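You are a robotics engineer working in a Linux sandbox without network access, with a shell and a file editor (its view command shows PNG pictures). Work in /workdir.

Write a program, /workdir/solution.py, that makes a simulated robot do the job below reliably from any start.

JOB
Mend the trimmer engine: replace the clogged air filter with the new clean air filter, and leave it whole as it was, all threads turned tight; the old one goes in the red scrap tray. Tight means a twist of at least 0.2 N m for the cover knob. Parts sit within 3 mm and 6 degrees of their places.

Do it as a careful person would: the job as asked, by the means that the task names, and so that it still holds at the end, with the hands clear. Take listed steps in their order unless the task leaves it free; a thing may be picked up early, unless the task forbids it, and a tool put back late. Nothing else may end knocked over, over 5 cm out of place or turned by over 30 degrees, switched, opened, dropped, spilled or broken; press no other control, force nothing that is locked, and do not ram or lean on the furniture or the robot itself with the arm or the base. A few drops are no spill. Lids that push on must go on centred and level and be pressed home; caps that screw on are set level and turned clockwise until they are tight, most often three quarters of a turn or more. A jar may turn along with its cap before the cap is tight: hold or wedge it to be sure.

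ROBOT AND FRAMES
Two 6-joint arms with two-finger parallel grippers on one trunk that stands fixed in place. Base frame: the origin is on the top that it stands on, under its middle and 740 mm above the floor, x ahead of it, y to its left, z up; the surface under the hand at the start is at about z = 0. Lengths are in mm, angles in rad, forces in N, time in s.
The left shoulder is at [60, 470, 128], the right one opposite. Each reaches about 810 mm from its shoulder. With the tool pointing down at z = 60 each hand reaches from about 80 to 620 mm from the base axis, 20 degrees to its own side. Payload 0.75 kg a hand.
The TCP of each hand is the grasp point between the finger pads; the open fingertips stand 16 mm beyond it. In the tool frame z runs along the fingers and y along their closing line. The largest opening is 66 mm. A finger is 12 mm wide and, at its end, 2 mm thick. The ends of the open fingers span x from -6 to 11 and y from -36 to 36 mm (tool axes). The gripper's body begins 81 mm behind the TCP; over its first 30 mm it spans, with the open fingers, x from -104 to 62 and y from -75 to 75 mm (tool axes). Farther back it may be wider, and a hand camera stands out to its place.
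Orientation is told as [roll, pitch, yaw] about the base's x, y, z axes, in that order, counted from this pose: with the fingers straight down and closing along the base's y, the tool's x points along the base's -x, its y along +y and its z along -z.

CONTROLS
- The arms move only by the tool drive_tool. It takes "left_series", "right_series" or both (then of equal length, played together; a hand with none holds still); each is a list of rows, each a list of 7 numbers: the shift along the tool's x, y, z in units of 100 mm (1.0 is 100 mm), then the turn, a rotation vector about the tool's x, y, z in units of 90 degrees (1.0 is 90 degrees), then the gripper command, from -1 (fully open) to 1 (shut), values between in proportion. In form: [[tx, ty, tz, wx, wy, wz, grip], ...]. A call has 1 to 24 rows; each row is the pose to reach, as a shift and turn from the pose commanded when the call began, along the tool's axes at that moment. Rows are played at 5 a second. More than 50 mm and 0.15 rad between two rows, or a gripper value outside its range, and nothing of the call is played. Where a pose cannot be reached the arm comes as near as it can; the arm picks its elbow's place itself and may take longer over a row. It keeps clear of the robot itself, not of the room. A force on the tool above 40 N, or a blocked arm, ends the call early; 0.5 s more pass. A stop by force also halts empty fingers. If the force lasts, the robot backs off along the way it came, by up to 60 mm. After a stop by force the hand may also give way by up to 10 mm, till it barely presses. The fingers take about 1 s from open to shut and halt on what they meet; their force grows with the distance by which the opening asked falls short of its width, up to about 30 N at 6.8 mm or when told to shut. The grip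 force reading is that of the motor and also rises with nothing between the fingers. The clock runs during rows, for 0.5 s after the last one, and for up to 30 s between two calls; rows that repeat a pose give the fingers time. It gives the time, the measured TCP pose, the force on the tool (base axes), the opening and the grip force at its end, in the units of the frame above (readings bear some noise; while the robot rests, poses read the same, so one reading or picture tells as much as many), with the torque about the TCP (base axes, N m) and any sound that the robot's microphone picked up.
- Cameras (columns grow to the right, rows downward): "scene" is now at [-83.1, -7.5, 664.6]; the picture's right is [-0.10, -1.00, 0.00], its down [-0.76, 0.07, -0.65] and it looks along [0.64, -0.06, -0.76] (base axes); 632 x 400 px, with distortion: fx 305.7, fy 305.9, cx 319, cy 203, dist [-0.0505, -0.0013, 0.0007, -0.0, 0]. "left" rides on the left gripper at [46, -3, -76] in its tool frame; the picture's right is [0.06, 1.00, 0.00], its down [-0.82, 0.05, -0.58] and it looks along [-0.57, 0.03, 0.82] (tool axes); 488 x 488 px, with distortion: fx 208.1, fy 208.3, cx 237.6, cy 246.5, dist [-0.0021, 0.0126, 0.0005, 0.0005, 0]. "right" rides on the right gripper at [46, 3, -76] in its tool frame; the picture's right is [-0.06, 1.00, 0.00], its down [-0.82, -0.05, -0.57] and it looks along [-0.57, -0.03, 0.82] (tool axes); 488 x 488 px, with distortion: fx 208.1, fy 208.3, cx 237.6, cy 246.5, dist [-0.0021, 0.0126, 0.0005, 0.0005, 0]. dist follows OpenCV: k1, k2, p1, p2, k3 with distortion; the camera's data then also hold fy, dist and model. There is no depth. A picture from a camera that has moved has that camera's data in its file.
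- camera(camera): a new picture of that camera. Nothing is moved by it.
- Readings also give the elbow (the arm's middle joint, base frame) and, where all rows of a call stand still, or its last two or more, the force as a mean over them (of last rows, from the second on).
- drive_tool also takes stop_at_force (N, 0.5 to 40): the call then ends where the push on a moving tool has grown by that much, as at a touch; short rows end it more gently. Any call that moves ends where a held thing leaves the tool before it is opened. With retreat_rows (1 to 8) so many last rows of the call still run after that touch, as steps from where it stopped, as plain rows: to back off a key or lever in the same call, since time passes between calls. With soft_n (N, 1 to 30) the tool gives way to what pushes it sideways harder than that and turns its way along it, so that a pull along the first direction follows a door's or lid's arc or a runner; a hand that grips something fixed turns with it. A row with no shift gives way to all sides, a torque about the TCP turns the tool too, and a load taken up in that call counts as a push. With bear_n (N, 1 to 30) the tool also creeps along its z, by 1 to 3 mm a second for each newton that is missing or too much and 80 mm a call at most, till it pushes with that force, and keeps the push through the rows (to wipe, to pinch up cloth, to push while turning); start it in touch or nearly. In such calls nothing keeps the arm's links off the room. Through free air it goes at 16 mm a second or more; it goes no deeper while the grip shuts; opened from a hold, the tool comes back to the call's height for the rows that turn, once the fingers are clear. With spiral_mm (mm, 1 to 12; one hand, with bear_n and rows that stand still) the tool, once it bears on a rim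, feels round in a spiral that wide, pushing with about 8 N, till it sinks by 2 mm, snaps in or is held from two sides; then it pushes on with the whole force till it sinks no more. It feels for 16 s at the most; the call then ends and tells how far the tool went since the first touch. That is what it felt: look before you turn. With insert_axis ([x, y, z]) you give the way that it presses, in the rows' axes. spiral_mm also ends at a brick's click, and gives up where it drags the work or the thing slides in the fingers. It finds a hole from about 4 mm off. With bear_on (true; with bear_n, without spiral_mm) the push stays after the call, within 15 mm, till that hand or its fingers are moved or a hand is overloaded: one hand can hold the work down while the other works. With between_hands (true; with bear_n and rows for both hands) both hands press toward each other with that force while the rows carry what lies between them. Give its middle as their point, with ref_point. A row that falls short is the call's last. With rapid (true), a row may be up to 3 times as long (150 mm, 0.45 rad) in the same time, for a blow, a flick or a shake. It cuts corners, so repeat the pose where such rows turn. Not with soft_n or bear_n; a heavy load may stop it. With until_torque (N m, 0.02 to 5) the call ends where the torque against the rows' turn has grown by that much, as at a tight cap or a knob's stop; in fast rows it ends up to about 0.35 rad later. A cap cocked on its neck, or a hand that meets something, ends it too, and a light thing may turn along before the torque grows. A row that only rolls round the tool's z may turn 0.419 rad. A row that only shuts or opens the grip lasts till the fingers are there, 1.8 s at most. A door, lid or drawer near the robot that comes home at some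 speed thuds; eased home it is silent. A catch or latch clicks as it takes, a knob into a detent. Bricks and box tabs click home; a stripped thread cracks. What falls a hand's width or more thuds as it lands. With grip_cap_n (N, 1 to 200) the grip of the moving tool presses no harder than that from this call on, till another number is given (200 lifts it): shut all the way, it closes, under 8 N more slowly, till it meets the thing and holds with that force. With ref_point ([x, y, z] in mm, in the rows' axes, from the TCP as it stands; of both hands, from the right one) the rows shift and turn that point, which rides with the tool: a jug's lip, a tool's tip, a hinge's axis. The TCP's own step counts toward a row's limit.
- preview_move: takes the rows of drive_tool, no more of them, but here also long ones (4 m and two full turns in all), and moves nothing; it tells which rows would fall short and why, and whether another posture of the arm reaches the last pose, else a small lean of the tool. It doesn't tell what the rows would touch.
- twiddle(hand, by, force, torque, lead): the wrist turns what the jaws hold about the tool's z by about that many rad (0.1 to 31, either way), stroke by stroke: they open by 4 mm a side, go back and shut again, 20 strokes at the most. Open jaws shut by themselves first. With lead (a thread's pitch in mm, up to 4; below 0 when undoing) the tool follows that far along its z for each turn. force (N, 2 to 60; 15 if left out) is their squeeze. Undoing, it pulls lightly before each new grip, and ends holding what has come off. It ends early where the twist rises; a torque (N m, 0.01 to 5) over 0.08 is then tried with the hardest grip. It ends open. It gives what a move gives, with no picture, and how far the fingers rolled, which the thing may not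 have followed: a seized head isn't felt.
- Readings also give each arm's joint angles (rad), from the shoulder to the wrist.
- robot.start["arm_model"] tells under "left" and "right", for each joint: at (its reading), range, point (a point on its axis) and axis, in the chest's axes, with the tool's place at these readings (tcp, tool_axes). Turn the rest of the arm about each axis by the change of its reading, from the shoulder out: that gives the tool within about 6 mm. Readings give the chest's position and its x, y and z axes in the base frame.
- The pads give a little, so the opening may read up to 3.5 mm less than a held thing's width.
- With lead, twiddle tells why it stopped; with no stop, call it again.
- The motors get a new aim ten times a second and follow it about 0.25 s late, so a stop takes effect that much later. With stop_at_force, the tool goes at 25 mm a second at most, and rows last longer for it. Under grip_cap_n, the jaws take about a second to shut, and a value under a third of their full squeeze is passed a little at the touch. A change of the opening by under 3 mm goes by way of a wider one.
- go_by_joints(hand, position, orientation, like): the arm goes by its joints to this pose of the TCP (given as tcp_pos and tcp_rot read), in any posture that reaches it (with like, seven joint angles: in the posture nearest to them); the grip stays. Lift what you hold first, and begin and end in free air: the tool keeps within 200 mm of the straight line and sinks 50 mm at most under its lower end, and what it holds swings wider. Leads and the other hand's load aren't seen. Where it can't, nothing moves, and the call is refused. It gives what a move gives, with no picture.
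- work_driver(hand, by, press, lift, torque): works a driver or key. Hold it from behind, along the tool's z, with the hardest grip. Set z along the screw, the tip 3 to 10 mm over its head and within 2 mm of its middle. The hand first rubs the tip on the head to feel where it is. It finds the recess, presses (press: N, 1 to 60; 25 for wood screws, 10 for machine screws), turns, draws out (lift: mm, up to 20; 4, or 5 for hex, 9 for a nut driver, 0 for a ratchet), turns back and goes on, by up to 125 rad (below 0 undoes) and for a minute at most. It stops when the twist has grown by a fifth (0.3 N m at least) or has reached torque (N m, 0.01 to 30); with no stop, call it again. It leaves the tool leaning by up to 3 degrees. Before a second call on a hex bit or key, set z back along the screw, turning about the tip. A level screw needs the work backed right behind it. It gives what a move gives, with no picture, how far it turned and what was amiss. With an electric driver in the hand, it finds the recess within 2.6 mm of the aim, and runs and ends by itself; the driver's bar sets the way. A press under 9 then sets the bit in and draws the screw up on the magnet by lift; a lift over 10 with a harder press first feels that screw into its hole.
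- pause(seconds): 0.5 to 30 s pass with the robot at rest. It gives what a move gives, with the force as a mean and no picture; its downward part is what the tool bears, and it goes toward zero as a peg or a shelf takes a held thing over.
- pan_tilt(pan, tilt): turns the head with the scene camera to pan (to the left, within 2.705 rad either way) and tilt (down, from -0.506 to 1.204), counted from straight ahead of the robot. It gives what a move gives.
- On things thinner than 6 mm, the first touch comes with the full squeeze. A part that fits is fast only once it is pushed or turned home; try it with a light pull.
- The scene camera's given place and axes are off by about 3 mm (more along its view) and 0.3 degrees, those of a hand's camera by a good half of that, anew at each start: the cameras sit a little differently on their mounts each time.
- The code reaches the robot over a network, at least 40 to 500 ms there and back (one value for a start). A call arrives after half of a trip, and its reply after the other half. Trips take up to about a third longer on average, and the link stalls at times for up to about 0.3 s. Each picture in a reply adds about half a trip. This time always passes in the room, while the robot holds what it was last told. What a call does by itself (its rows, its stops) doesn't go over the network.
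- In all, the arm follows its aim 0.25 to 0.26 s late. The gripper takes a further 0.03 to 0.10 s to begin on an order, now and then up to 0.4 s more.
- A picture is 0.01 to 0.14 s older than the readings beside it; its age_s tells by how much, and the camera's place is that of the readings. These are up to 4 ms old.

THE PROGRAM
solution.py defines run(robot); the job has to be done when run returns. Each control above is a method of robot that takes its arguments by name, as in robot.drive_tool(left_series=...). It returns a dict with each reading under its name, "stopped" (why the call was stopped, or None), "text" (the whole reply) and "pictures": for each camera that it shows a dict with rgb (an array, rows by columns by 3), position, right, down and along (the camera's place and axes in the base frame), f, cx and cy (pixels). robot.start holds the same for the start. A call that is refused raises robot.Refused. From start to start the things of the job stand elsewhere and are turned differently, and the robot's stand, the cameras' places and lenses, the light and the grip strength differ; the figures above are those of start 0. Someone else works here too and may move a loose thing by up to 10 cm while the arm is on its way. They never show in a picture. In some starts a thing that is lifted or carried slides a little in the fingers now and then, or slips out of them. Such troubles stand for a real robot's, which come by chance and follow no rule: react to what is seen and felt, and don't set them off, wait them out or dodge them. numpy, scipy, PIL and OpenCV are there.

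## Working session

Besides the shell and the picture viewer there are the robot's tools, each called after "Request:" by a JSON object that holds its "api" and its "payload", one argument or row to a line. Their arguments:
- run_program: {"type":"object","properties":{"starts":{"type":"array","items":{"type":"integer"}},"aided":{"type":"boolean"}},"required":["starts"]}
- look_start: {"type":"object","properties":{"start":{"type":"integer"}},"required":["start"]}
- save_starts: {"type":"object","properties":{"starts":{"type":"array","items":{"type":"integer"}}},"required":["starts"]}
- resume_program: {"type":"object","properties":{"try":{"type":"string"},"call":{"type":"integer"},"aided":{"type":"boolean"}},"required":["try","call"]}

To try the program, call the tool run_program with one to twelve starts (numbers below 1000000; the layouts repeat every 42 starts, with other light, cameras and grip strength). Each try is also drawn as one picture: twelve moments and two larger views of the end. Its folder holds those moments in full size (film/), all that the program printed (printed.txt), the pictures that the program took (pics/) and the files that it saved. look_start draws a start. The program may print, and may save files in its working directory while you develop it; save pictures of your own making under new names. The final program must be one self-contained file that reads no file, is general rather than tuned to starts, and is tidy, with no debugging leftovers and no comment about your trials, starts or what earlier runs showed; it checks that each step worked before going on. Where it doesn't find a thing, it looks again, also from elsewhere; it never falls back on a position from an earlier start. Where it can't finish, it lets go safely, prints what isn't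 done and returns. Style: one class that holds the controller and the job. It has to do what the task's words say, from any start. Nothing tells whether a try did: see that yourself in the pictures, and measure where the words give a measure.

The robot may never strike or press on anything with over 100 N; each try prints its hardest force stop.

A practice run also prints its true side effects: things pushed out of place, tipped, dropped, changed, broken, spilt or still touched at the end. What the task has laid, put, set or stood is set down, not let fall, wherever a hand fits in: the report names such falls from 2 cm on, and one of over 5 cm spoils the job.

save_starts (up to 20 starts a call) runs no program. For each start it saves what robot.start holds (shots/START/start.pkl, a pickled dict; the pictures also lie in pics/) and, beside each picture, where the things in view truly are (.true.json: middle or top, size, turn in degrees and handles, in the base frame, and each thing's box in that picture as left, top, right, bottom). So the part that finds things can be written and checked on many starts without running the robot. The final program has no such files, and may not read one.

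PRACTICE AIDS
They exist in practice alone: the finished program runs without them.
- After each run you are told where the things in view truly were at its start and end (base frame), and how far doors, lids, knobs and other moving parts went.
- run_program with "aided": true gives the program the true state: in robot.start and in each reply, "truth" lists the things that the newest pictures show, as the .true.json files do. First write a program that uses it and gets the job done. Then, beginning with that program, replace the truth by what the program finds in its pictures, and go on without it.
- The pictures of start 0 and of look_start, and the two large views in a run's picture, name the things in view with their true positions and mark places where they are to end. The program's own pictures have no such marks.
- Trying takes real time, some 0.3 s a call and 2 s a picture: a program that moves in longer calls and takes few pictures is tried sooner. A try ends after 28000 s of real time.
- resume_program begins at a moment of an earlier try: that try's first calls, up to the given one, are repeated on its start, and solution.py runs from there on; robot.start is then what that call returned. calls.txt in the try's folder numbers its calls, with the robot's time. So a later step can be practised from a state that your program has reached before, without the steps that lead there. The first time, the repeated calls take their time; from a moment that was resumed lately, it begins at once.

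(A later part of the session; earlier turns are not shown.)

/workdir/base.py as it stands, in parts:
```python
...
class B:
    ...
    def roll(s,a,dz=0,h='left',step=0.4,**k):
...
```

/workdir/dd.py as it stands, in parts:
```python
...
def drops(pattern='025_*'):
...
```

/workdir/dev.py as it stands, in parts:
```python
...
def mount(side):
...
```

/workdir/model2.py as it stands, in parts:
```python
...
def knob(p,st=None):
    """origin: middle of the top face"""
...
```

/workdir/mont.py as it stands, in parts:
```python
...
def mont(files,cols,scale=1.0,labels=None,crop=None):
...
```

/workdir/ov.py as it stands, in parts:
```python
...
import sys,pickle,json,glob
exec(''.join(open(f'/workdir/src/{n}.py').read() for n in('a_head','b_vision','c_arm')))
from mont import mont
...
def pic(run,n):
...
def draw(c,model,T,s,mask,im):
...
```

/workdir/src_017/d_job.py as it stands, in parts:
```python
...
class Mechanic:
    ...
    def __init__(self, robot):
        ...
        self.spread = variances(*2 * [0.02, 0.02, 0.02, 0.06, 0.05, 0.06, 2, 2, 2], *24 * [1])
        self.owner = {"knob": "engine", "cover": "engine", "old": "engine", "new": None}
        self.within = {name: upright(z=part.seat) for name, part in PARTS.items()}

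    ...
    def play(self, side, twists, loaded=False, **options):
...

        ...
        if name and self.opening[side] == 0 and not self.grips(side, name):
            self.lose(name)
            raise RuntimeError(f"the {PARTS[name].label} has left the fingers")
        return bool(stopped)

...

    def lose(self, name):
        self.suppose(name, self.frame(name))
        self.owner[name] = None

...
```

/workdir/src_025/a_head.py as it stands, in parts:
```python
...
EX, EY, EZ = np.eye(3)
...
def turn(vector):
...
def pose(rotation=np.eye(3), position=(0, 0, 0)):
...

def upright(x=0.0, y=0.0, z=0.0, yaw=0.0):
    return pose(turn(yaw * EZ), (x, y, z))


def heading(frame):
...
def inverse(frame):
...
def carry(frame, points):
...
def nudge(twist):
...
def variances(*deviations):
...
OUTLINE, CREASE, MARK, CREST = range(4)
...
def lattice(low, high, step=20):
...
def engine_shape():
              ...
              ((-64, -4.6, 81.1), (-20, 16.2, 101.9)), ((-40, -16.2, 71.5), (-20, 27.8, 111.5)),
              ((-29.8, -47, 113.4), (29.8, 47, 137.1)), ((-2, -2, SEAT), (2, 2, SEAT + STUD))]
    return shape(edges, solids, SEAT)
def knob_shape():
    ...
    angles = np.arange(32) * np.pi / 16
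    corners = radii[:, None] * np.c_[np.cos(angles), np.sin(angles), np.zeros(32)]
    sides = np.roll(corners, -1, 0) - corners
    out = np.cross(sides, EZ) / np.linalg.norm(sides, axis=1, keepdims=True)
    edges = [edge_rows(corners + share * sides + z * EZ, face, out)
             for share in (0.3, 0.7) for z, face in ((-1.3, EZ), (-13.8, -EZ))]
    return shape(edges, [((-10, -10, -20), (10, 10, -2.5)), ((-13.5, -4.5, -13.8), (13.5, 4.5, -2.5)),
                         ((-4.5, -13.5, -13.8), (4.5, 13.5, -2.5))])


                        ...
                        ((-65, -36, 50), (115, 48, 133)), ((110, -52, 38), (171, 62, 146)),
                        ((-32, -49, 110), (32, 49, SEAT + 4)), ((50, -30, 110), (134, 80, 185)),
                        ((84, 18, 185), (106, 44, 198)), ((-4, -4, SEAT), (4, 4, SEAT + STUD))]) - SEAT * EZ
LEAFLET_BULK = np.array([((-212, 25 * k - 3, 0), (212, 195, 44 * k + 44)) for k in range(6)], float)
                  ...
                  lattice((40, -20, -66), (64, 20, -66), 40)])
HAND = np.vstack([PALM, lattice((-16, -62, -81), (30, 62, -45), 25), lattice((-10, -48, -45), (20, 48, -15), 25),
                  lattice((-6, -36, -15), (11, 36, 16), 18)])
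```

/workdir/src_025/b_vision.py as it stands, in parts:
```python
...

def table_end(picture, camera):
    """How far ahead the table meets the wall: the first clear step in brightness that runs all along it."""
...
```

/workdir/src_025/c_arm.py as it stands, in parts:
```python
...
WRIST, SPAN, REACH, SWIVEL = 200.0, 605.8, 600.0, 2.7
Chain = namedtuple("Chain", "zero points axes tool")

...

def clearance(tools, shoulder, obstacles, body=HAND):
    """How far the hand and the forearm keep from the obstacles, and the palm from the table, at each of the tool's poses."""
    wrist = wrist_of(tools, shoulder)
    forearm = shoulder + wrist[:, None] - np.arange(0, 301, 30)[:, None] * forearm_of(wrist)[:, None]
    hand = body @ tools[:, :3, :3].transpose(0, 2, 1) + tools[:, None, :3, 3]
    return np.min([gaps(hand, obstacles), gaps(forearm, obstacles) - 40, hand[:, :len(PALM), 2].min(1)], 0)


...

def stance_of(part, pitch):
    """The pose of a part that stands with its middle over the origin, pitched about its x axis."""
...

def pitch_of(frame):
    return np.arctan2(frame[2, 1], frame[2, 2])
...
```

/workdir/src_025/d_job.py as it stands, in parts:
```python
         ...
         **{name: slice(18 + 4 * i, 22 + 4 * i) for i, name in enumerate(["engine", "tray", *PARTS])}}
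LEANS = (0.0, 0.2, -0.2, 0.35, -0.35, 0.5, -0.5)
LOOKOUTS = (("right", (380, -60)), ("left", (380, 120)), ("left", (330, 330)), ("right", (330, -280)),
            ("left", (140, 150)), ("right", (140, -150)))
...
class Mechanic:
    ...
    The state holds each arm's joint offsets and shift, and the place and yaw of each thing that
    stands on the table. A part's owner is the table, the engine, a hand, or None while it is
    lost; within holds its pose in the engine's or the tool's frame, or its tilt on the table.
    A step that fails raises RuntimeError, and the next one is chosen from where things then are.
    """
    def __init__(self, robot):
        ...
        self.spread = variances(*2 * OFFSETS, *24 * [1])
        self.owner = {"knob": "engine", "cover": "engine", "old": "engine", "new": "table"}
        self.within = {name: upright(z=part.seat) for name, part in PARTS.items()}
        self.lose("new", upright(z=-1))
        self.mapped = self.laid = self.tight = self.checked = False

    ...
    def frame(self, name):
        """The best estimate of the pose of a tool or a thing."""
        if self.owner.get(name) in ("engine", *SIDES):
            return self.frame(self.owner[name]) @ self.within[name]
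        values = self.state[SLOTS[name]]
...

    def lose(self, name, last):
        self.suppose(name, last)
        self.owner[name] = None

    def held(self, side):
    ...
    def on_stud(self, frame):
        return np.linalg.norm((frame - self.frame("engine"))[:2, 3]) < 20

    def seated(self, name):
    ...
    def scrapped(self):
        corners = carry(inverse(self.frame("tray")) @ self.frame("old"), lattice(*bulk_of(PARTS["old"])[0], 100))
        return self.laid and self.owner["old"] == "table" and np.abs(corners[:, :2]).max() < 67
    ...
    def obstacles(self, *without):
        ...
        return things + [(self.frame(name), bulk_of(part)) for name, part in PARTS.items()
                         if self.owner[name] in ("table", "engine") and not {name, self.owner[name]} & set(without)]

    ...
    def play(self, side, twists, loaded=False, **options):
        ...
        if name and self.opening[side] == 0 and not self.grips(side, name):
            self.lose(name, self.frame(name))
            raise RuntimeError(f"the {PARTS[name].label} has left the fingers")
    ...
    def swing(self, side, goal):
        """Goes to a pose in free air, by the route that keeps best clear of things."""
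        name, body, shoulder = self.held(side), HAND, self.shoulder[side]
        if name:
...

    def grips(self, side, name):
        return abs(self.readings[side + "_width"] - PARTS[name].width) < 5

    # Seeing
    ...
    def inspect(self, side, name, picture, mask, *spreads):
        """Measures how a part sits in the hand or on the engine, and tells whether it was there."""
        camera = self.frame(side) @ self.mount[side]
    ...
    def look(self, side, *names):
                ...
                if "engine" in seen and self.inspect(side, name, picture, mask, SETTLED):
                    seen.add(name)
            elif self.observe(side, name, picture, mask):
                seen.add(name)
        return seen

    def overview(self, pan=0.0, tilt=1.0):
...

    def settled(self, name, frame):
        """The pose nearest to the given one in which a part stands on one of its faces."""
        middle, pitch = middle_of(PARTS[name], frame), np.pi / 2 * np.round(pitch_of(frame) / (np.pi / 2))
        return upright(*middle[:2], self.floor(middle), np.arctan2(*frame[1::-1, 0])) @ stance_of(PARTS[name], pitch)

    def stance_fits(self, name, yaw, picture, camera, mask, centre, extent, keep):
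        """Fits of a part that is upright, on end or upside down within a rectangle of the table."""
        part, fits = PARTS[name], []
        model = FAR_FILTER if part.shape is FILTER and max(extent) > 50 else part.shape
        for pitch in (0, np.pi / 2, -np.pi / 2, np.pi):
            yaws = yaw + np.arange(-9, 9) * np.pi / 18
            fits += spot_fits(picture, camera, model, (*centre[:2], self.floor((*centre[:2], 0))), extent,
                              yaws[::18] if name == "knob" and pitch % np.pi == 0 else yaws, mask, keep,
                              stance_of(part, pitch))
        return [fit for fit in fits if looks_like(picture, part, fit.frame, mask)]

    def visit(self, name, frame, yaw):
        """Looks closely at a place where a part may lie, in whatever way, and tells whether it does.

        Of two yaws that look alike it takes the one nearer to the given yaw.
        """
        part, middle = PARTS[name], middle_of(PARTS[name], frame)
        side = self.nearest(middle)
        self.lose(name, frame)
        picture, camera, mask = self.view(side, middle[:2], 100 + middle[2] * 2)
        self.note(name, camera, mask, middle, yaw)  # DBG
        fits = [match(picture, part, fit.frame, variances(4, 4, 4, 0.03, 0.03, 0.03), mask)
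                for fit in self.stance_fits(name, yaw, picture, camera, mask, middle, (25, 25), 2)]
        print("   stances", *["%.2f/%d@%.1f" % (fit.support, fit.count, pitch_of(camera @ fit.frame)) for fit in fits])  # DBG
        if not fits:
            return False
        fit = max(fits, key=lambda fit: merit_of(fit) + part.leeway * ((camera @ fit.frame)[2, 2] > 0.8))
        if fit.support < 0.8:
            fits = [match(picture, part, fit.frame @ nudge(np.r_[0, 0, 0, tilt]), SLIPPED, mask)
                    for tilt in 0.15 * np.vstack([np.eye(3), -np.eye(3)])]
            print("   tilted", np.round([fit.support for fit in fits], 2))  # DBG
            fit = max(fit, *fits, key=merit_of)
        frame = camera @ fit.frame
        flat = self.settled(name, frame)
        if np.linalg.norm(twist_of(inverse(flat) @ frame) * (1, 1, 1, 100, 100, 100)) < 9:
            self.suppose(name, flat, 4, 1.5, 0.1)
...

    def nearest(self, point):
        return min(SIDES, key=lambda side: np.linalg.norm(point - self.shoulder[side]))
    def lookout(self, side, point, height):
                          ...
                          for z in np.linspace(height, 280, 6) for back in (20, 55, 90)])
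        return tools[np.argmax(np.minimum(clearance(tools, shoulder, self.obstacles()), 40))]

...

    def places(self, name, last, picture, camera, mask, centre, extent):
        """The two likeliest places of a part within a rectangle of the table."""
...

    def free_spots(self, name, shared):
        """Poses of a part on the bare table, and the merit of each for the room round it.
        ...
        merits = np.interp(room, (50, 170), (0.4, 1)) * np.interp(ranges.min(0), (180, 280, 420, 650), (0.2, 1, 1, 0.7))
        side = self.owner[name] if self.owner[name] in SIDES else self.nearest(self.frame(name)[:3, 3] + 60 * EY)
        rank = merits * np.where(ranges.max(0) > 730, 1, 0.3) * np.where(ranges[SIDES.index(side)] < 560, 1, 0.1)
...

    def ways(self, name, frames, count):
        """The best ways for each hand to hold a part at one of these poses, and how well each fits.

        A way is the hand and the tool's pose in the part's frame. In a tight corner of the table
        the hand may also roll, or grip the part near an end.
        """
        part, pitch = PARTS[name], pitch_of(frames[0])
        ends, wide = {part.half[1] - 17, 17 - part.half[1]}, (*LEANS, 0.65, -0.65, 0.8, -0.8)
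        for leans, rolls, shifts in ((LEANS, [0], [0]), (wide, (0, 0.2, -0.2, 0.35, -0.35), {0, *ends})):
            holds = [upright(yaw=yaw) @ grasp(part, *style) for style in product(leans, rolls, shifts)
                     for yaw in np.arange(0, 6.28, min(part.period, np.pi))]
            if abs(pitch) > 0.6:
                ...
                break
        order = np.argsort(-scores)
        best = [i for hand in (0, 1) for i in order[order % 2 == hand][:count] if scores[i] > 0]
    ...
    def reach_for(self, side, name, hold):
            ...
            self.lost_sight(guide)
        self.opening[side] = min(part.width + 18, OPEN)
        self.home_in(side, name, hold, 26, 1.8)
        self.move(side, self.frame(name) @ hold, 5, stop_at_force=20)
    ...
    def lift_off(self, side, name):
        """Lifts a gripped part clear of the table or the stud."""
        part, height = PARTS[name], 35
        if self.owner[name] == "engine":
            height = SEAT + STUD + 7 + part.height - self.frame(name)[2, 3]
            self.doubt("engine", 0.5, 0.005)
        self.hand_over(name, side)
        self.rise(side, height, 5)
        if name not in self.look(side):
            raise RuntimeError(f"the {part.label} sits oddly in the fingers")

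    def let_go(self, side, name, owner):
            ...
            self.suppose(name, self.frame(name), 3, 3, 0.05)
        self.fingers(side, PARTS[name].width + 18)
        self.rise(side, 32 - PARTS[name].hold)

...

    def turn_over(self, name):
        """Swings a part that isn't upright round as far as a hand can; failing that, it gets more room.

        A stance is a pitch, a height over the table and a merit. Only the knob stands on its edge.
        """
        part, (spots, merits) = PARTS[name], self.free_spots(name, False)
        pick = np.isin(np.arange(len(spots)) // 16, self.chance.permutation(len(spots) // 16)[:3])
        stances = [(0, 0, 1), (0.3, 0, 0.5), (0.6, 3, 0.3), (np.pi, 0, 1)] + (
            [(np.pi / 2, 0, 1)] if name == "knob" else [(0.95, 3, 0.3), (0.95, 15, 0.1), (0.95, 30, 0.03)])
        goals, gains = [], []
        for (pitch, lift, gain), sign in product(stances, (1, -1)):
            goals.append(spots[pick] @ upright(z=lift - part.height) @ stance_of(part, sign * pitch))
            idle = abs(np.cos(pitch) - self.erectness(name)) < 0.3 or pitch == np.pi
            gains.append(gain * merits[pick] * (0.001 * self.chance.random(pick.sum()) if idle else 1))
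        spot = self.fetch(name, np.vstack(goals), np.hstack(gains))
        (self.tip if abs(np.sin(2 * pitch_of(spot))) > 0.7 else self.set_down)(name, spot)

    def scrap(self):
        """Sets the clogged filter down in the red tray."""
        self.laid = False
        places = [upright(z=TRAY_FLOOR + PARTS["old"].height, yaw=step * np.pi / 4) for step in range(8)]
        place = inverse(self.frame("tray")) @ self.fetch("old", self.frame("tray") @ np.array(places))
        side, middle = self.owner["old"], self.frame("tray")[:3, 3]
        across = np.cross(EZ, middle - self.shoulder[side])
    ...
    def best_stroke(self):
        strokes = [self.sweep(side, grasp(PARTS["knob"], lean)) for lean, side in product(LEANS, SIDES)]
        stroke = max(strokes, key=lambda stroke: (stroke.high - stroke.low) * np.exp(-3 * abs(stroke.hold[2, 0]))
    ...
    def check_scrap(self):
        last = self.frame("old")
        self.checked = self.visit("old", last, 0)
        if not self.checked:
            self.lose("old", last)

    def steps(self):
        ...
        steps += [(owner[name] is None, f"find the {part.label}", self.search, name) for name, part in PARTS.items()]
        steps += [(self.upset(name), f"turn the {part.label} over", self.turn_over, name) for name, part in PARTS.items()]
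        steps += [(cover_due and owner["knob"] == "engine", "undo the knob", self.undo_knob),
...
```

```bash
cd /workdir; python3 - <<'EOF'
import re
def sub(path, old, new, count=1):
    s=open(path).read(); assert s.count(old)>=1, old; assert count!=1 or s.count(old)==1, ('many',old); open(path,'w').write(s.replace(old,new))
A,B,C,D=['src/%s.py'%n for n in('a_head','b_vision','c_arm','d_job')]

# ---- head
sub(A,'''    corners = radii[:, None] * np.c_[np.cos(angles), np.sin(angles), np.zeros(32)]
''','''    spokes = np.c_[np.cos(angles), np.sin(angles), np.zeros(32)]
    corners = radii[:, None] * spokes
''')
sub(A,'''             for share in (0.3, 0.7) for z, face in ((-1.3, EZ), (-13.8, -EZ))]
''','''             for share in (0.3, 0.7) for z, face in ((-1.3, EZ), (-13.8, -EZ))]
    edges += [edge_rows(10 * spokes - 20 * EZ, (spokes - EZ) / 2 ** 0.5, (spokes + EZ) / 2 ** 0.5, kind=MARK),
              rim((0, 0, -20), 3.3, -EZ, 12, MARK)]
''')
sub(A,"[((-10, -10, -20), (10, 10, -2.5)), ((-13.5","[((-7, -7, -20), (7, 7, 0)), ((-10, -10, -13.8), (10, 10, -2.5)),\n                         ((-13.5")
sub(A,"(13.5, 4.5, -2.5)),\n                         ((-4.5","(13.5, 4.5, -2.5)), ((-4.5")
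sub(A,"((-2, -2, SEAT), (2, 2, SEAT + STUD))]","((-2, -2, SEAT), (2, 2, SEAT + STUD)),\n              ((91, 27, 184), (99, 35, 198))]")
sub(A,"((-32, -49, 110), (32, 49, SEAT + 4)), ((50, -30, 110), (134, 80, 185)),\n                        ((84, 18, 185), (106, 44, 198)), ((-4, -4, SEAT), (4, 4, SEAT + STUD))]) - SEAT * EZ",
 "((-32, -49, 110), (32, 49, SEAT + 4)), ((50, -30, 110), (134, 80, 163)),\n                        ((59, -29, 163), (130, 69, 185)), ((84, 18, 185), (106, 44, 198)),\n                        ((-4, -4, SEAT), (4, 4, SEAT + STUD))]) - SEAT * EZ")
s=open(A).read(); i=s.index('HAND = np.vstack([PALM')
open(A,'w').write(s[:i]+'''FINGER = np.vstack([lattice((-16, -9, -81), (30, 29, -45), 25), lattice((-10, -9, -45), (20, 15, -15), 25),
                    lattice((-6, -9, -15), (11, 3, 16), 18)])
OPEN = 66.0


def hand_points(opening=OPEN):
    finger = FINGER + opening / 2 * EY
    return np.vstack([PALM, finger, finger * (1, -1, 1)])
''')

# ---- arm
sub(C,'''def clearance(tools, shoulder, obstacles, body=HAND):
    """How far the hand and the forearm keep from the obstacles, and the palm from the table, at each of the tool's poses."""
''','''def clearance(tools, shoulder, obstacles, body):
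    """How far the hand and the forearm keep from the obstacles, and the palm from the table, at each pose."""
''')
sub(C,'''    return np.min([gaps(hand, obstacles), gaps(forearm, obstacles) - 40, hand[:, :len(PALM), 2].min(1)], 0)
''','''    over_table = np.where(hand[..., 2].min(1) > -4, hand[:, :len(PALM), 2].min(1), 0)
    return np.min([gaps(hand, obstacles), gaps(forearm, obstacles) - 40, over_table], 0)
''')
s=open(C).read(); i=s.index('def stance_of'); j=s.index('def pitch_of')
open(C,'w').write(s[:i]+'''def holds_on(part, frame, tight):
    """The tool's poses in a part's frame for gripping it from above, across its width or else its height.

    Where it is tight, the hand may lean farther, roll, or grip the part near an end.
    """
    flank = part._replace(half=(part.height / 2, part.half[1]), height=2 * part.half[0], width=part.height, hold=-2)
    faces = [(flank, upright(z=-part.height / 2) @ pose(turn(sign * np.pi / 2 * EY)) @ upright(z=part.half[0]))
             for sign in (1, -1)]
    ends, holds = {part.half[1] - 17, 17 - part.half[1]}, []
    for yaw, (body, face) in product(np.arange(0, 6.28, min(part.period, np.pi)), [(part, np.eye(4)), *faces]):
        face = upright(yaw=yaw) @ face
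        slope, pitch = abs((frame @ face)[2, 0]), pitch_of(frame @ face)
        if slope > 0.75 or body is flank and abs(pitch) > 1.7:
            continue
        rolls = (0, 0.2, -0.2, 0.35, -0.35) if tight and slope < 0.3 else [0]
        if abs(pitch) > 0.6:
            styles = product(LEANS, rolls, [end for end in ends if end * np.sin(pitch) > -10], [pitch])
        else:
            styles = product(LEANS[:11 if tight else 7], rolls, {0, *ends} if tight else [0])
        holds += [face @ grasp(body, *style) for style in styles]
    return holds


def girth(part, hold):
    """A part's width between the fingers of a tool that has this pose in its frame."""
    return part.height if abs(hold[2, 1]) > 0.7 else part.width


def stance_of(part, rotation):
    """The pose of a part that is turned by a rotation and stands with its middle over the origin."""
    return pose(rotation, np.abs(rotation[2]) @ (*part.half, part.height / 2) * EZ) @ upright(z=part.height / 2)


def corners_of(part, frame):
    return carry(frame, lattice(*bulk_of(part)[0], 100))


'''+s[j:])
sub(C,'Chain = namedtuple','LEANS = (0.0, 0.2, -0.2, 0.35, -0.35, 0.5, -0.5, 0.65, -0.65, 0.8, -0.8, 1.0, -1.0)\nChain = namedtuple')

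# ---- vision
sub(B,'''def table_end(''','''def is_holed(picture, frame):
    """Whether there is a dark spot near the middle of a face of the knob."""
    light = cv2.GaussianBlur(colours(picture, frame, lattice((-12, -12, 0), (12, 12, 0), 1))[0].mean(2).reshape(25, 25),
                             (0, 0), 1) + 5
    around = [np.roll(light, (round(6 * np.cos(a)), round(6 * np.sin(a))), (0, 1)) for a in np.arange(8) * np.pi / 4]
    return (light / np.min(around, 0))[6:-6, 6:-6].min() < 0.8


def rests(model, solids):
    """Poses in which a shape may have come to rest on the engine's boxes or against them."""
    cells = lattice((-200, -200, 0), (300, 200, 0), 5).reshape(81, 101, 3)[..., :2]
    ground = np.max([np.where(((cells > low[:2] - 3) & (cells < high[:2] + 3)).all(2), high[2] + 1, -SEAT)
                     for low, high in solids], 0)
    body = np.vstack([lattice(low, high, 6) for low, high in model.solids])
    middle, rotations = (body.min(0) + body.max(0)) / 2, Rotation.random(600, random_state=0).as_matrix()
    rows, columns = np.nonzero(cv2.dilate(np.uint8(ground > -SEAT), np.ones((9, 9))))
    heights = []
    for points in (body - middle) @ rotations.transpose(0, 2, 1):
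        i, j = np.round(points[:, 1::-1] / 5).astype(int).T
        heights.append((ground[rows[:, None] + i, columns[:, None] + j] - points[:, 2]).max(1))
    turned, place = np.nonzero(heights < np.min(heights, 0) + 18)
    return poses(rotations[turned], np.c_[cells[rows, columns][place], np.array(heights)[turned, place]]) @ upright(*-middle)


def likeness(picture, field, edges, frames):
    """How well a convex shape's edges run with the picture's, at each of many poses."""
    rotations, origins = np.float32(frames[:, :3, :3]), np.float32(frames[:, None, :3, 3])
    points, a, b = np.split(np.float32(edges[:, :9]), 3, 1)
    eyes = -(origins @ rotations)[:, 0]
    shows = (eyes @ a.T > np.sum(points * a, 1)) | (eyes @ b.T > np.sum(points * b, 1)) & (edges[:, 10] < MARK)
    here, beyond = [project(picture, ends @ rotations.transpose(0, 2, 1) + origins)
                    for ends in (points, points + np.cross(a, b))]
    at, along = np.int32(here + 0.5).clip(0, np.subtract(field.shape[::-1], 1)), (beyond - here) @ (1, 1j)
    return -np.sum((field[at[..., 1], at[..., 0]] * along.conj() / (along + 1e-6)).real * shows, 1) / (shows.sum(1) + 5)


def perch_of(part, solids, views):
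    """The likeliest pose of a part that lies on the engine, and its merit.

    A view is a picture, the engine's pose in its camera, and a mask.
    """
    chance = np.random.default_rng(0)
    edges = np.vstack([part.shape.edges[::2], FAR_FILTER.edges]) if part.shape is FILTER else part.shape.edges
    edges, frames = chance.permutation(edges)[:120], rests(part.shape, solids)[None]
    for blur, keep, scatter in ((4, 1000, 1), (3, 400, 0.7), (2, 200, 0.4), (1.5, 100, 0.25), (1.5, 100, 0)):
        fields = [grain(picture, blur, mask) for picture, _, mask in views]
        scores = np.hstack([sum(likeness(picture, field, edges, engine @ batch) for (picture, engine, _), field in zip(views, fields))
                            for batch in np.array_split(frames.reshape(-1, 4, 4), 100)]).reshape(frames.shape[:2])
        best = np.argsort(-scores.max(0))[:keep]
        twists = scatter * chance.normal(size=(30 * keep, 6)) * (3, 3, 3, 0.12, 0.12, 0.12)
        frames = frames[scores.argmax(0)[best], best] @ poses(turn(twists[:, 3:]), twists[:, :3]).reshape(30, keep, 4, 4)
    found = []
    for frame in frames[0]:
        if len(found) < 8 and all(np.abs(frame - other).max() > 8 for _, other in found):
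            fits = [match(picture, part, engine @ frame, variances(2, 2, 2, 0.05, 0.05, 0.05), mask) for picture, engine, mask in views]
            found.append((np.mean([merit_of(fit, 25) * looks_like(picture, part, fit.frame, mask)
                                   for fit, (picture, _, mask) in zip(fits, views)]), frame))
    print("   perches", *["%.2f@%s" % (merit, frame[:3, 3].round()) for merit, frame in found])  # DBG
    return max(found, key=lambda item: item[0])


def table_end(''')
sub(A,'''def upright(x=''','''def poses(rotations, positions):
    frames = np.tile(np.eye(4), (len(positions), 1, 1))
    frames[:, :3, :3], frames[:, :3, 3] = rotations, positions
    return frames


def upright(x=''')
EOF
cat > f2.py <<'EOF'
from dd import *
import time
def views_of(run,t):
    out=[]
    for v in t['views']:
        c=pic(run,v['n']); m=None if v['mask'] is False else np.unpackbits(v['mask']).reshape(488,488)
        f=inverse(v['camera'])@v['engine']
        if m is None:
            f=track(c,Shape(*t['stack']),f,variances(5,5,5,.01,.01,.03)).frame
        out.append((c,f,m))
    return out
if __name__=='__main__':
  D=drops(sys.argv[1]); ims=[];lab=[]
  for i in map(int,sys.argv[2:]):
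    run,t=D[i]; part=PARTS[t['name']]; V=views_of(run,t); V=[V[k] for k in (1,2,4)] if len(V)==5 else V
    tru=carry(inverse(t['engine']),t['truth']['centre']); t0=time.time()
    merit,F=perch_of(part,t['stack'][1],V)
    print(i,run[9:],t['name'],'merit %.2f'%merit,'d',np.linalg.norm(middle_of(part,F)-tru).round(),'tilt',np.degrees(np.arccos(F[2,2])).round(),t['truth']['tilt'],tru.round(),'t',round(time.time()-t0))
    for c,f,m in V:
        s=2; im=draw(c,part.shape,f@F,s,m,cv2.resize(c['rgb'][...,::-1],None,fx=s,fy=s,interpolation=cv2.INTER_CUBIC))
        ims.append(cv2.getRectSubPix(im,(260,240),tuple(map(float,s*project(c,carry(f,tru)))))); lab.append(str(i))
  cv2.imwrite('v/a.png',mont(ims,6,1,lab))
EOF
rm -f v/a.png; python3 f2.py '025_*' 3 22 31 32 5 2
```

```text
   perches 0.52@[14. 54. 46.] 0.59@[12. 68. 30.] 0.56@[-2. 63. 41.] 0.00@[ 27. -56. -54.] 0.00@[ 26. -52. -42.] 0.00@[ 21. -56. -77.] 0.00@[ 22. -56. -65.] 0.00@[ 30. -56. -68.]
3 107 cover merit 0.59 d 13.0 tilt 48.0 50 [12. 45. 25.] t 15
   perches 0.55@[44. -5. 15.] 0.57@[ -6. -11.  35.] 0.32@[ 37. -10.  40.] 0.17@[42.  5. 24.] 0.58@[-3. -5. 26.] 0.19@[38. -2. 40.] 0.25@[36.  9. 41.] 0.37@[  75.  105. -103.]
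22 116 old merit 0.58 d 112.0 tilt 114.0 15 [99.  8. 66.] t 15
   perches 0.22@[ -71.   47. -109.] 0.21@[ 24. -86. -97.] 0.14@[-71.  61. -99.] 0.15@[-69.  60. -89.] 0.16@[ -75.   63. -114.] 0.20@[-68.  48. -93.] 0.34@[ 44. -85. -99.] 0.08@[ 32. -46. -52.]
31 122 old merit 0.34 d 144.0 tilt 95.0 116 [39.  6. 22.] t 16
   perches 0.00@[ 153.   91. -118.] 0.56@[91. -5. 54.] 0.00@[ 156.   99. -118.] 0.00@[ 158.  106. -129.] 0.00@[ 92. -36.  39.] 0.00@[ 140.   94. -131.] 0.58@[ 88. -28.  49.] 0.00@[ 86. -43.  48.]
32 125 knob merit 0.58 d 236.0 tilt 125.0 90 [ -59.   30. -122.] t 41
   perches 0.21@[  23.  -88. -107.] 0.37@[  67. -100.  -97.] 0.26@[  34.  -89. -112.] 0.27@[  75.  -96. -108.] 0.00@[ 31. -73. -68.] 0.15@[ 21. -76. -58.] 0.40@[ 44. -77. -51.] 0.31@[137. -49.  15.]
5 108 old merit 0.40 d 226.0 tilt 94.0 0 [ 239. -149. -128.] t 17
   perches 0.34@[ -27.  -94. -121.] 0.29@[ 28. -50. -82.] 0.33@[ -27.  -94. -131.] 0.30@[ -12.  -82. -128.] 0.12@[ 22. -72. -74.] 0.39@[-53. -41. -89.] 0.30@[ 19. -50. -74.] 0.30@[ 30. -51. -72.]
2 107 knob merit 0.39 d 168.0 tilt 90.0 0 [ -27.  122. -128.] t 40
```

```bash
cd /workdir; cat > sub.py <<'EOF'
def sub(path, old, new, count=1):
    s=open(path).read(); assert s.count(old)>=1, old; assert count!=1 or s.count(old)==1, ('many',old); open(path,'w').write(s.replace(old,new))
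def span(path, first, after, new):
    s=open(path).read(); assert s.count(first)==1, first; i=s.index(first); j=s.index(after,i+1); open(path,'w').write(s[:i]+new+s[j:])
A,B,C,D=['/workdir/src/%s.py'%n for n in('a_head','b_vision','c_arm','d_job')]
EOF
python3 - <<'EOF'
from sub import *
sub(B,"np.nonzero(cv2.dilate(np.uint8(ground > -SEAT), np.ones((9, 9))))","np.nonzero(cv2.dilate(np.uint8(ground > -40), np.ones((3, 3))))")
sub(B,"on the engine's boxes or against them.","on top of the engine's boxes.")
sub(D,"LEANS = (0.0, 0.2, -0.2, 0.35, -0.35, 0.5, -0.5)\n","")
sub(D,"OPEN = 66.0\n","")
sub(D,'''    stands on the table. A part's owner is the table, the engine, a hand, or None while it is
    lost; within holds its pose in the engine's or the tool's frame, or its tilt on the table.
''','''    stands on the table. A part's owner is the table, the engine, a hand, a perch where it lies
    aslant or on top of something, or None while it is lost. Within holds its pose in the frame
    of the engine, the tool or, on a perch, the base; on the table, the way in which it stands.
''')
sub(D,'''        if self.owner.get(name) in ("engine", *SIDES):
            return''','''        if name == "perch":
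            return np.eye(4)
        if self.owner.get(name) in ("engine", "perch", *SIDES):
            return''')
sub(D,'''        return np.linalg.norm((frame - self.frame("engine"))[:2, 3]) < 20
''','''        return np.linalg.norm((frame - self.frame("engine"))[:2, 3]) < 6

    def headroom(self, name, frame):
        """How far a part has to rise from a pose before it may go sideways."""
        part, top = PARTS[name], carry(self.frame("engine"), STUD * EZ)
        if np.linalg.norm((middle_of(part, frame) - top)[:2]) > part.half[1] + 10 or frame[2, 3] < SEAT:
            return 35
        return top[2] + 7 - corners_of(part, frame)[:, 2].min()
''')
sub(D,'''corners = carry(inverse(self.frame("tray")) @ self.frame("old"), lattice(*bulk_of(PARTS["old"])[0], 100))''',
      '''corners = corners_of(PARTS["old"], inverse(self.frame("tray")) @ self.frame("old"))''')
sub(D,'''if self.owner[name] in ("table", "engine") and not''','''if self.owner[name] not in (None, *SIDES) and not''')
sub(D,"name, body, shoulder = self.held(side), HAND, self.shoulder[side]","name, body, shoulder = self.held(side), hand_points(), self.shoulder[side]")
sub(D,'''    def grips(self, side, name):
        return abs(self.readings[side + "_width"] - PARTS[name].width) < 5
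''','''    def width(self, side, name):
        """The width of a part between the fingers that are round it."""
        return girth(PARTS[name], inverse(self.frame(name)) @ self.frame(side))

    def grips(self, side, name):
        return abs(self.readings[side + "_width"] - self.width(side, name)) < 5
''')
sub(D,"Measures how a part sits in the hand or on the engine,","Measures how a part sits in the hand, on the engine or on a perch,")
sub(D,'''                    seen.add(name)
            elif self.observe''','''                    seen.add(name)
            elif self.owner.get(name) == "perch":
                if self.inspect(side, name, picture, mask, SHIFTED, SLIPPED):
                    seen.add(name)
            elif self.observe''')
span(D,"    def settled(","    def nearest(",'''    def settled(self, name, frame):
        """The pose nearest to the given one in which a part stands on one of its faces."""
        middle, up = middle_of(PARTS[name], frame), frame[2, :3]
        face = np.sign(up) * (np.abs(up) == np.abs(up).max())
        rotation = frame[:3, :3] @ Rotation.align_vectors([up], [face])[0].as_matrix()
        return upright(*middle[:2], self.floor(middle)) @ stance_of(PARTS[name], rotation)

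    def stance_fits(self, name, yaw, picture, camera, mask, centre, extent, keep):
        """Fits of a part that stands on any of its faces within a rectangle of the table."""
        part, fits = PARTS[name], []
        model = FAR_FILTER if part.shape is FILTER and max(extent) > 50 else part.shape
        for quarters in (0 * EX, 2 * EX, EX, -EX, EY, -EY)[:4 if name == "knob" else 6]:
            stance, yaws = stance_of(part, turn(quarters * np.pi / 2)), yaw + np.arange(-9, 9) * np.pi / 18
            flat_knob = name == "knob" and abs(stance[2, 2]) > 0.9
            found = spot_fits(picture, camera, model, (*centre[:2], self.floor((*centre[:2], 0))), extent,
                              yaws[:1] if flat_knob else yaws, mask, keep, stance)
            face = upright(z=part.height * min(stance[2, 2], 0))
            fits += [fit for fit in found if not flat_knob or is_holed(picture, fit.frame @ face) == (stance[2, 2] < 0)]
        return [fit for fit in fits if looks_like(picture, part, fit.frame, mask)]

    def visit(self, name, frame, yaw):
        """Looks closely at a place on the table where a part may lie, in whatever way, and tells whether it does.

        Of two yaws that look alike it takes the one nearer to the given yaw.
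        """
        part, middle = PARTS[name], middle_of(PARTS[name], frame)
        side = self.nearest(middle)
        self.lose(name, frame)
        picture, camera, mask = self.view(side, middle[:2], 100 + middle[2] * 2)
        self.note(name, camera, mask, middle, yaw)  # DBG
        fits = [match(picture, part, fit.frame, variances(4, 4, 4, 0.03, 0.03, 0.03), mask)
                for fit in self.stance_fits(name, yaw, picture, camera, mask, middle, (25, 25), 2)]
        print("   stances", *["%.2f/%d@%s" % (fit.support, fit.count, (camera @ fit.frame)[2, :3].round(1)) for fit in fits])  # DBG
        if not fits:
            return False
        fit = max(fits, key=lambda fit: merit_of(fit) + part.leeway * ((camera @ fit.frame)[2, 2] > 0.8))
        if fit.support < 0.8:
            fits = [match(picture, part, fit.frame @ nudge(np.r_[0, 0, 0, tilt]), SLIPPED, mask)
                    for tilt in 0.15 * np.vstack([np.eye(3), -np.eye(3)])]
            print("   tilted", np.round([fit.support for fit in fits], 2))  # DBG
            fit = max(fit, *fits, key=merit_of)
        if fit.support < part.proof + 0.05:
            return False
        self.suppose(name, self.settled(name, camera @ fit.frame), 4, 1.5, 0.1)
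        if not (self.observe(side, name, picture, mask) and self.locate(side, name, picture, mask).support > fit.support - 0.08):
            self.owner[name], self.within[name] = "perch", self.frame(side) @ self.mount[side] @ fit.frame
            return fit.support > 0.7 and looks_like(picture, part, fit.frame, mask)
        return True

    def visit_stud(self, name, frame):
        """Looks whether a part is on the stud, and tells so."""
        engine, part = self.frame("engine"), PARTS[name]
        side = self.nearest(engine[:3, 3])
        self.travel(side, self.lookout(side, engine[:3, 3], SEAT + STUD + 50))
        self.owner[name] = "engine"
        self.within[name] = upright(z=part.seat + THREAD * (name == "knob"),
                                    yaw=np.pi * np.round(heading(inverse(engine) @ frame) / np.pi))
        return name in self.look(side, name)

    def visit_engine(self, name):
        """Looks from each hand and from above whether a part lies on top of the engine, and tells so."""
        views, model, point = [], self.engine_model(), carry(self.frame("engine"), 40 * EX)
        for side, quarter in zip(SIDES, (np.pi / 2, -np.pi / 2)):
            across = upright(*point[:2], 0, np.arctan2(*(point - self.shoulder[side])[1::-1]) + quarter)
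            self.travel(side, raised(across @ upright(x=30) @ DOWN, 290, self.shoulder[side]))
            picture, mask = self.snap(side)
            self.observe(side, "engine", picture, mask)
            views.append((picture, self.expect(side, "engine")[0], mask))
        picture, camera = self.overview()
        engine = track(picture, model, inverse(camera) @ self.frame("engine"), variances(5, 5, 5, 0.01, 0.01, 0.02))
        views.append((picture, engine.frame, burnt(picture)))
        self.record(name, views, model)  # DBG
        merit, frame = perch_of(PARTS[name], model.solids, views)
        self.owner[name], self.within[name] = "perch", self.frame("engine") @ frame
        return merit > 0.5

''')
sub(D,"clearance(tools, shoulder, self.obstacles()), 40)","clearance(tools, shoulder, self.obstacles(), hand_points()), 40)")
span(D,"    def places(","    def free_spots(",'''    def comb(self, name, last, picture, camera, mask, centre=(330, 0), extent=(290, 440)):
        """Visits the two likeliest places of a part within a rectangle of the table; tells whether it is at one."""
        mask, places = mask | self.known_mask(picture, camera), []
        if last is not None:
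            places = [(merit_of(fit, 8) - np.linalg.norm((camera @ fit.frame - last)[:2, 3]) / 2000, camera @ fit.frame)
                      for fit in self.stance_fits(name, 0, picture, camera, mask, centre, extent, 5)]
        if name == "new":
            places += filter_places(picture, camera, mask)[:1 if places else 2]
        places.sort(key=lambda place: -place[0])
        print("   places", [(round(float(score), 2), frame[:2, 3].round(), frame[2, :3].round()) for score, frame in places[:5]])  # DBG
        frames = [frame for score, frame in places if score > 0.38]
        frames = frames[:1] + [frame for frame in frames if np.linalg.norm((frame - frames[0])[:2, 3]) > 50][:1]
        return any(self.visit(name, frame, 0 if last is None else heading(last)) for frame in frames)

    def hunt(self, name, last):
        """Looks for a part in one place after another, and yields each time whether it was there."""
        if last is not None:
            middle = middle_of(PARTS[name], last)
            if middle[2] > SEAT:
                yield self.visit_stud(name, last)
            yield self.comb(name, last, *self.view(self.nearest(middle), middle[:2], 200), middle[:2], (130, 130))
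            if middle[2] > SEAT:
                yield self.visit_engine(name)
        yield self.comb(name, last, *self.overview(), 0)
        for side, point in LOOKOUTS:
            yield self.comb(name, last, *self.view(side, point, 260))

    def search(self, name):
        last = self.last.get(name)
        try:
            for found in self.hunt(name, last):
                if found:
                    return
                self.owner[name] = None
            raise RuntimeError(f"the {PARTS[name].label} isn't to be seen")
        except RuntimeError:
            self.owner[name] = None
            raise

    # Planning

    def rooms(self, name, ways, frames):
        """For each way to hold a part and each pose of it, how well the hand fits there; below 0 it doesn't."""
        obstacles = [(frame, bulk) for frame, bulk in self.obstacles(name) if bulk is not TRAY_BULK]
        on_stud, lift = self.on_stud(frames[0]), self.headroom(name, frames[0]) + 3
        scores = np.full((len(ways), len(frames)), -1.0)
        for row, (side, hold) in zip(scores, ways):
            tools, shoulder = frames @ hold, self.shoulder[side]
            index = np.flatnonzero(within_reach(tools, shoulder, lift))
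            row[index] = 40
            body = PALM if on_stud else hand_points(min(girth(PARTS[name], hold) + 18, OPEN))
            for height in (0, 60) if frames[0, 2, 3] > SEAT else (0, 60, 120, 170, 220):
                if len(index):
                    near = [(frame, bulk) for frame, bulk in obstacles if height < 100 or bulk is not WALL_BULK]
                    room = clearance(raised(tools[index], height, shoulder), shoulder, near, body)
                    row[index] = np.minimum(row[index], room - 4)
                    index = index[row[index] > 0]
            row *= np.exp(-2 * np.hypot(tools[:, 2, 0], 3 * tools[:, 2, 1]) - 0.02 * swivel_of(tools, shoulder) ** 2)
        return scores

''')
span(D,"    def ways(","        order = np.argsort(-scores)",'''    def ways(self, name, frames, count):
        """The best ways for each hand to hold a part at one of these poses, and how well each fits.

        A way is the hand and the tool's pose in the part's frame.
        """
        for tight in (False, True):
            ways = [(side, hold) for hold in holds_on(PARTS[name], frames[0], tight) for side in SIDES]
            scores = self.rooms(name, ways, frames).max(1)
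            if scores.max() > 2 or self.on_stud(frames[0]) or len(frames) > 1:
                break
''')
sub(D,'''    def lose(self, name, last):
        self.suppose(name, last)
        self.owner[name] = None
''','''    def lose(self, name):
        self.last[name], self.owner[name] = self.frame(name), None
''')
sub(D,'''"old": "engine", "new": "table"}''','''"old": "engine", "new": None}''')
sub(D,'''        self.lose("new", upright(z=-1))
''','''        self.last = {}
''')
sub(D,"        self.lose(name, frame)\n        picture, camera, mask = self.view","        self.owner[name] = None\n        picture, camera, mask = self.view")
sub(D,"self.lose(name, self.frame(name))","self.lose(name)",9)
sub(D,'''        last = self.frame("old")
        self.checked = self.visit("old", last, 0)
        if not self.checked:
            self.lose("old", last)
''','''        self.lose("old")
        self.checked = self.visit("old", self.last["old"], 0)
        if not self.checked:
            self.owner["old"] = None
''')
sub(D,"self.opening[side] = min(part.width + 18, OPEN)\n        self.home_in","self.opening[side] = min(girth(part, hold) + 18, OPEN)\n        self.home_in")
sub(D,'''        part, height = PARTS[name], 35
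        if self.owner[name] == "engine":
            height = SEAT + STUD + 7 + part.height - self.frame(name)[2, 3]
            self.doubt("engine", 0.5, 0.005)
        self.hand_over(name, side)
        self.rise(side, height, 5)
        if name not in self.look(side):
            raise RuntimeError(f"the {part.label} sits''','''        if self.owner[name] == "engine":
            self.doubt("engine", 0.5, 0.005)
        self.hand_over(name, side)
        self.rise(side, self.headroom(name, self.frame(name)), 5)
        if name not in self.look(side):
            raise RuntimeError(f"the {PARTS[name].label} sits''')
sub(D,"        self.fingers(side, PARTS[name].width + 18)\n        self.rise(side, 32","        self.fingers(side, self.width(side, name) + 18)\n        self.rise(side, 32")
sub(D,'''        self.lose(name)
        self.fingers(side, OPEN)
        self.move(side, upright(z=10)''','''        opening = self.width(side, name) + 18
        self.lose(name)
        self.fingers(side, opening)
        self.move(side, upright(z=10)''')
span(D,"    def turn_over(","    def scrap(",'''    def turn_over(self, name):
        """Swings a part that isn't upright round as far as a hand can; failing that, it gets more room.

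        A stance is a tilt, a height over the table and a merit. Only the knob stands on its edge.
        """
        part, (spots, merits) = PARTS[name], self.free_spots(name, False)
        pick = np.isin(np.arange(len(spots)) // 16, self.chance.permutation(len(spots) // 16)[:3])
        stances = [(0 * EX, 0, 1), (0.3 * EX, 0, 0.5), (0.6 * EX, 3, 0.3), (np.pi * EX, 0, 1)]
        if name == "knob":
            stances += [(np.pi / 2 * EX, 0, 1), (np.pi / 2 * EY, 0, 1)]
        else:
            stances += [(0.95 * EX, 3, 0.3), (0.95 * EX, 15, 0.1), (0.95 * EX, 30, 0.03),
                        ((np.arctan2(2 * part.half[0], part.height) - 0.25) * EY, 3, 1)]
        goals, gains = [], []
        for (tilt, lift, gain), sign in product(stances, (1, -1)):
            stance = stance_of(part, turn(sign * tilt))
            goals.append(spots[pick] @ upright(z=lift - part.height) @ stance)
            idle = stance[2, 2] < min(self.erectness(name) + 0.3, 0.5)
            gains.append(gain * merits[pick] * (0.001 * self.chance.random(pick.sum()) if idle else 1))
        spot = self.fetch(name, np.vstack(goals), np.hstack(gains))
        (self.tip if 0.1 < spot[2, 2] < 0.9 else self.set_down)(name, spot)

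''')
sub(D,"for lean, side in product(LEANS, SIDES)]","for lean, side in product(LEANS[:7], SIDES)]")
sub(D,'''self.nearest(self.frame(name)[:3, 3] + 60 * EY)''','''self.nearest(self.frame(name)[:3, 3] + 60 * EY)''')
sub(D,'''        steps += [(self.upset(name), f"turn''','''        steps += [(owner[name] and self.upset(name), f"turn''')
sub(D,'''        corners = corners_of(PARTS["old"], inverse''','''        corners = corners_of(PARTS["old"], inverse''')
EOF
grep -n "lose(\|\.last\|HAND" src/d_job.py src/c_arm.py; cat mock2.py | head -60
```

```text
src/d_job.py:47:        self.last = {}
src/d_job.py:85:    def lose(self, name):
src/d_job.py:86:        self.last[name], self.owner[name] = self.frame(name), None
src/d_job.py:160:            self.lose(name)
src/d_job.py:504:        last = self.last.get(name)
src/d_job.py:618:            self.lose(name)
src/d_job.py:708:        self.lose(name)
src/d_job.py:949:        self.lose("old")
src/d_job.py:950:        self.checked = self.visit("old", self.last["old"], 0)
from mock import *
_tip=Mock.tip
def tip(s,name,spot):
    s.notes.append('TIP p%.2f low %.0f lean %.2f'%(pitch_of(spot),carry(spot,lattice(*bulk_of(PARTS[name])[0],100))[:,2].min(),np.arccos(-(spot@inverse(s.within[name]))[2,2]))); _tip(s,name,spot); s.suppose(name,upright(*spot[:2,3],PARTS[name].height))
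Mock.tip=tip
rng=np.random.default_rng(int(sys.argv[1])); res=Counter()
for trial in range(int(sys.argv[2])):
    n=int(rng.integers(42)); name=['knob','cover','new'][trial%3]; m=Mock(n); m.survey(); part=PARTS[name]
    for k in('knob','cover','old'): m.suppose(k,upright(-300,0,20))
    while True:
        p=np.r_[rng.uniform(120,540),rng.uniform(-300,340),5]
        if gaps(p[None,None],m.obstacles(name))[0]>part.half[1]+5: break
    m.suppose(name,upright(*p[:2],0,rng.uniform(-3,3))@stance_of(part,np.pi)); t=time.time(); out='loop'
    try:
        for k in range(4):
            m.turn_over(name); m.owner[name]='table'; m.notes.append('p%.1f'%pitch_of(m.frame(name)))
            if not m.upset(name): out='ok'; break
    except RuntimeError as e: out=str(e)
    res[name,out]+=1; print(n,name,p[:2].round(),'gap %.0f'%gaps(p[None,None],[m.obstacles(name)[-6]])[0],out,*m.notes,m.robot.worst[0],'%.0fs'%(time.time()-t),flush=True)
print(res)
```

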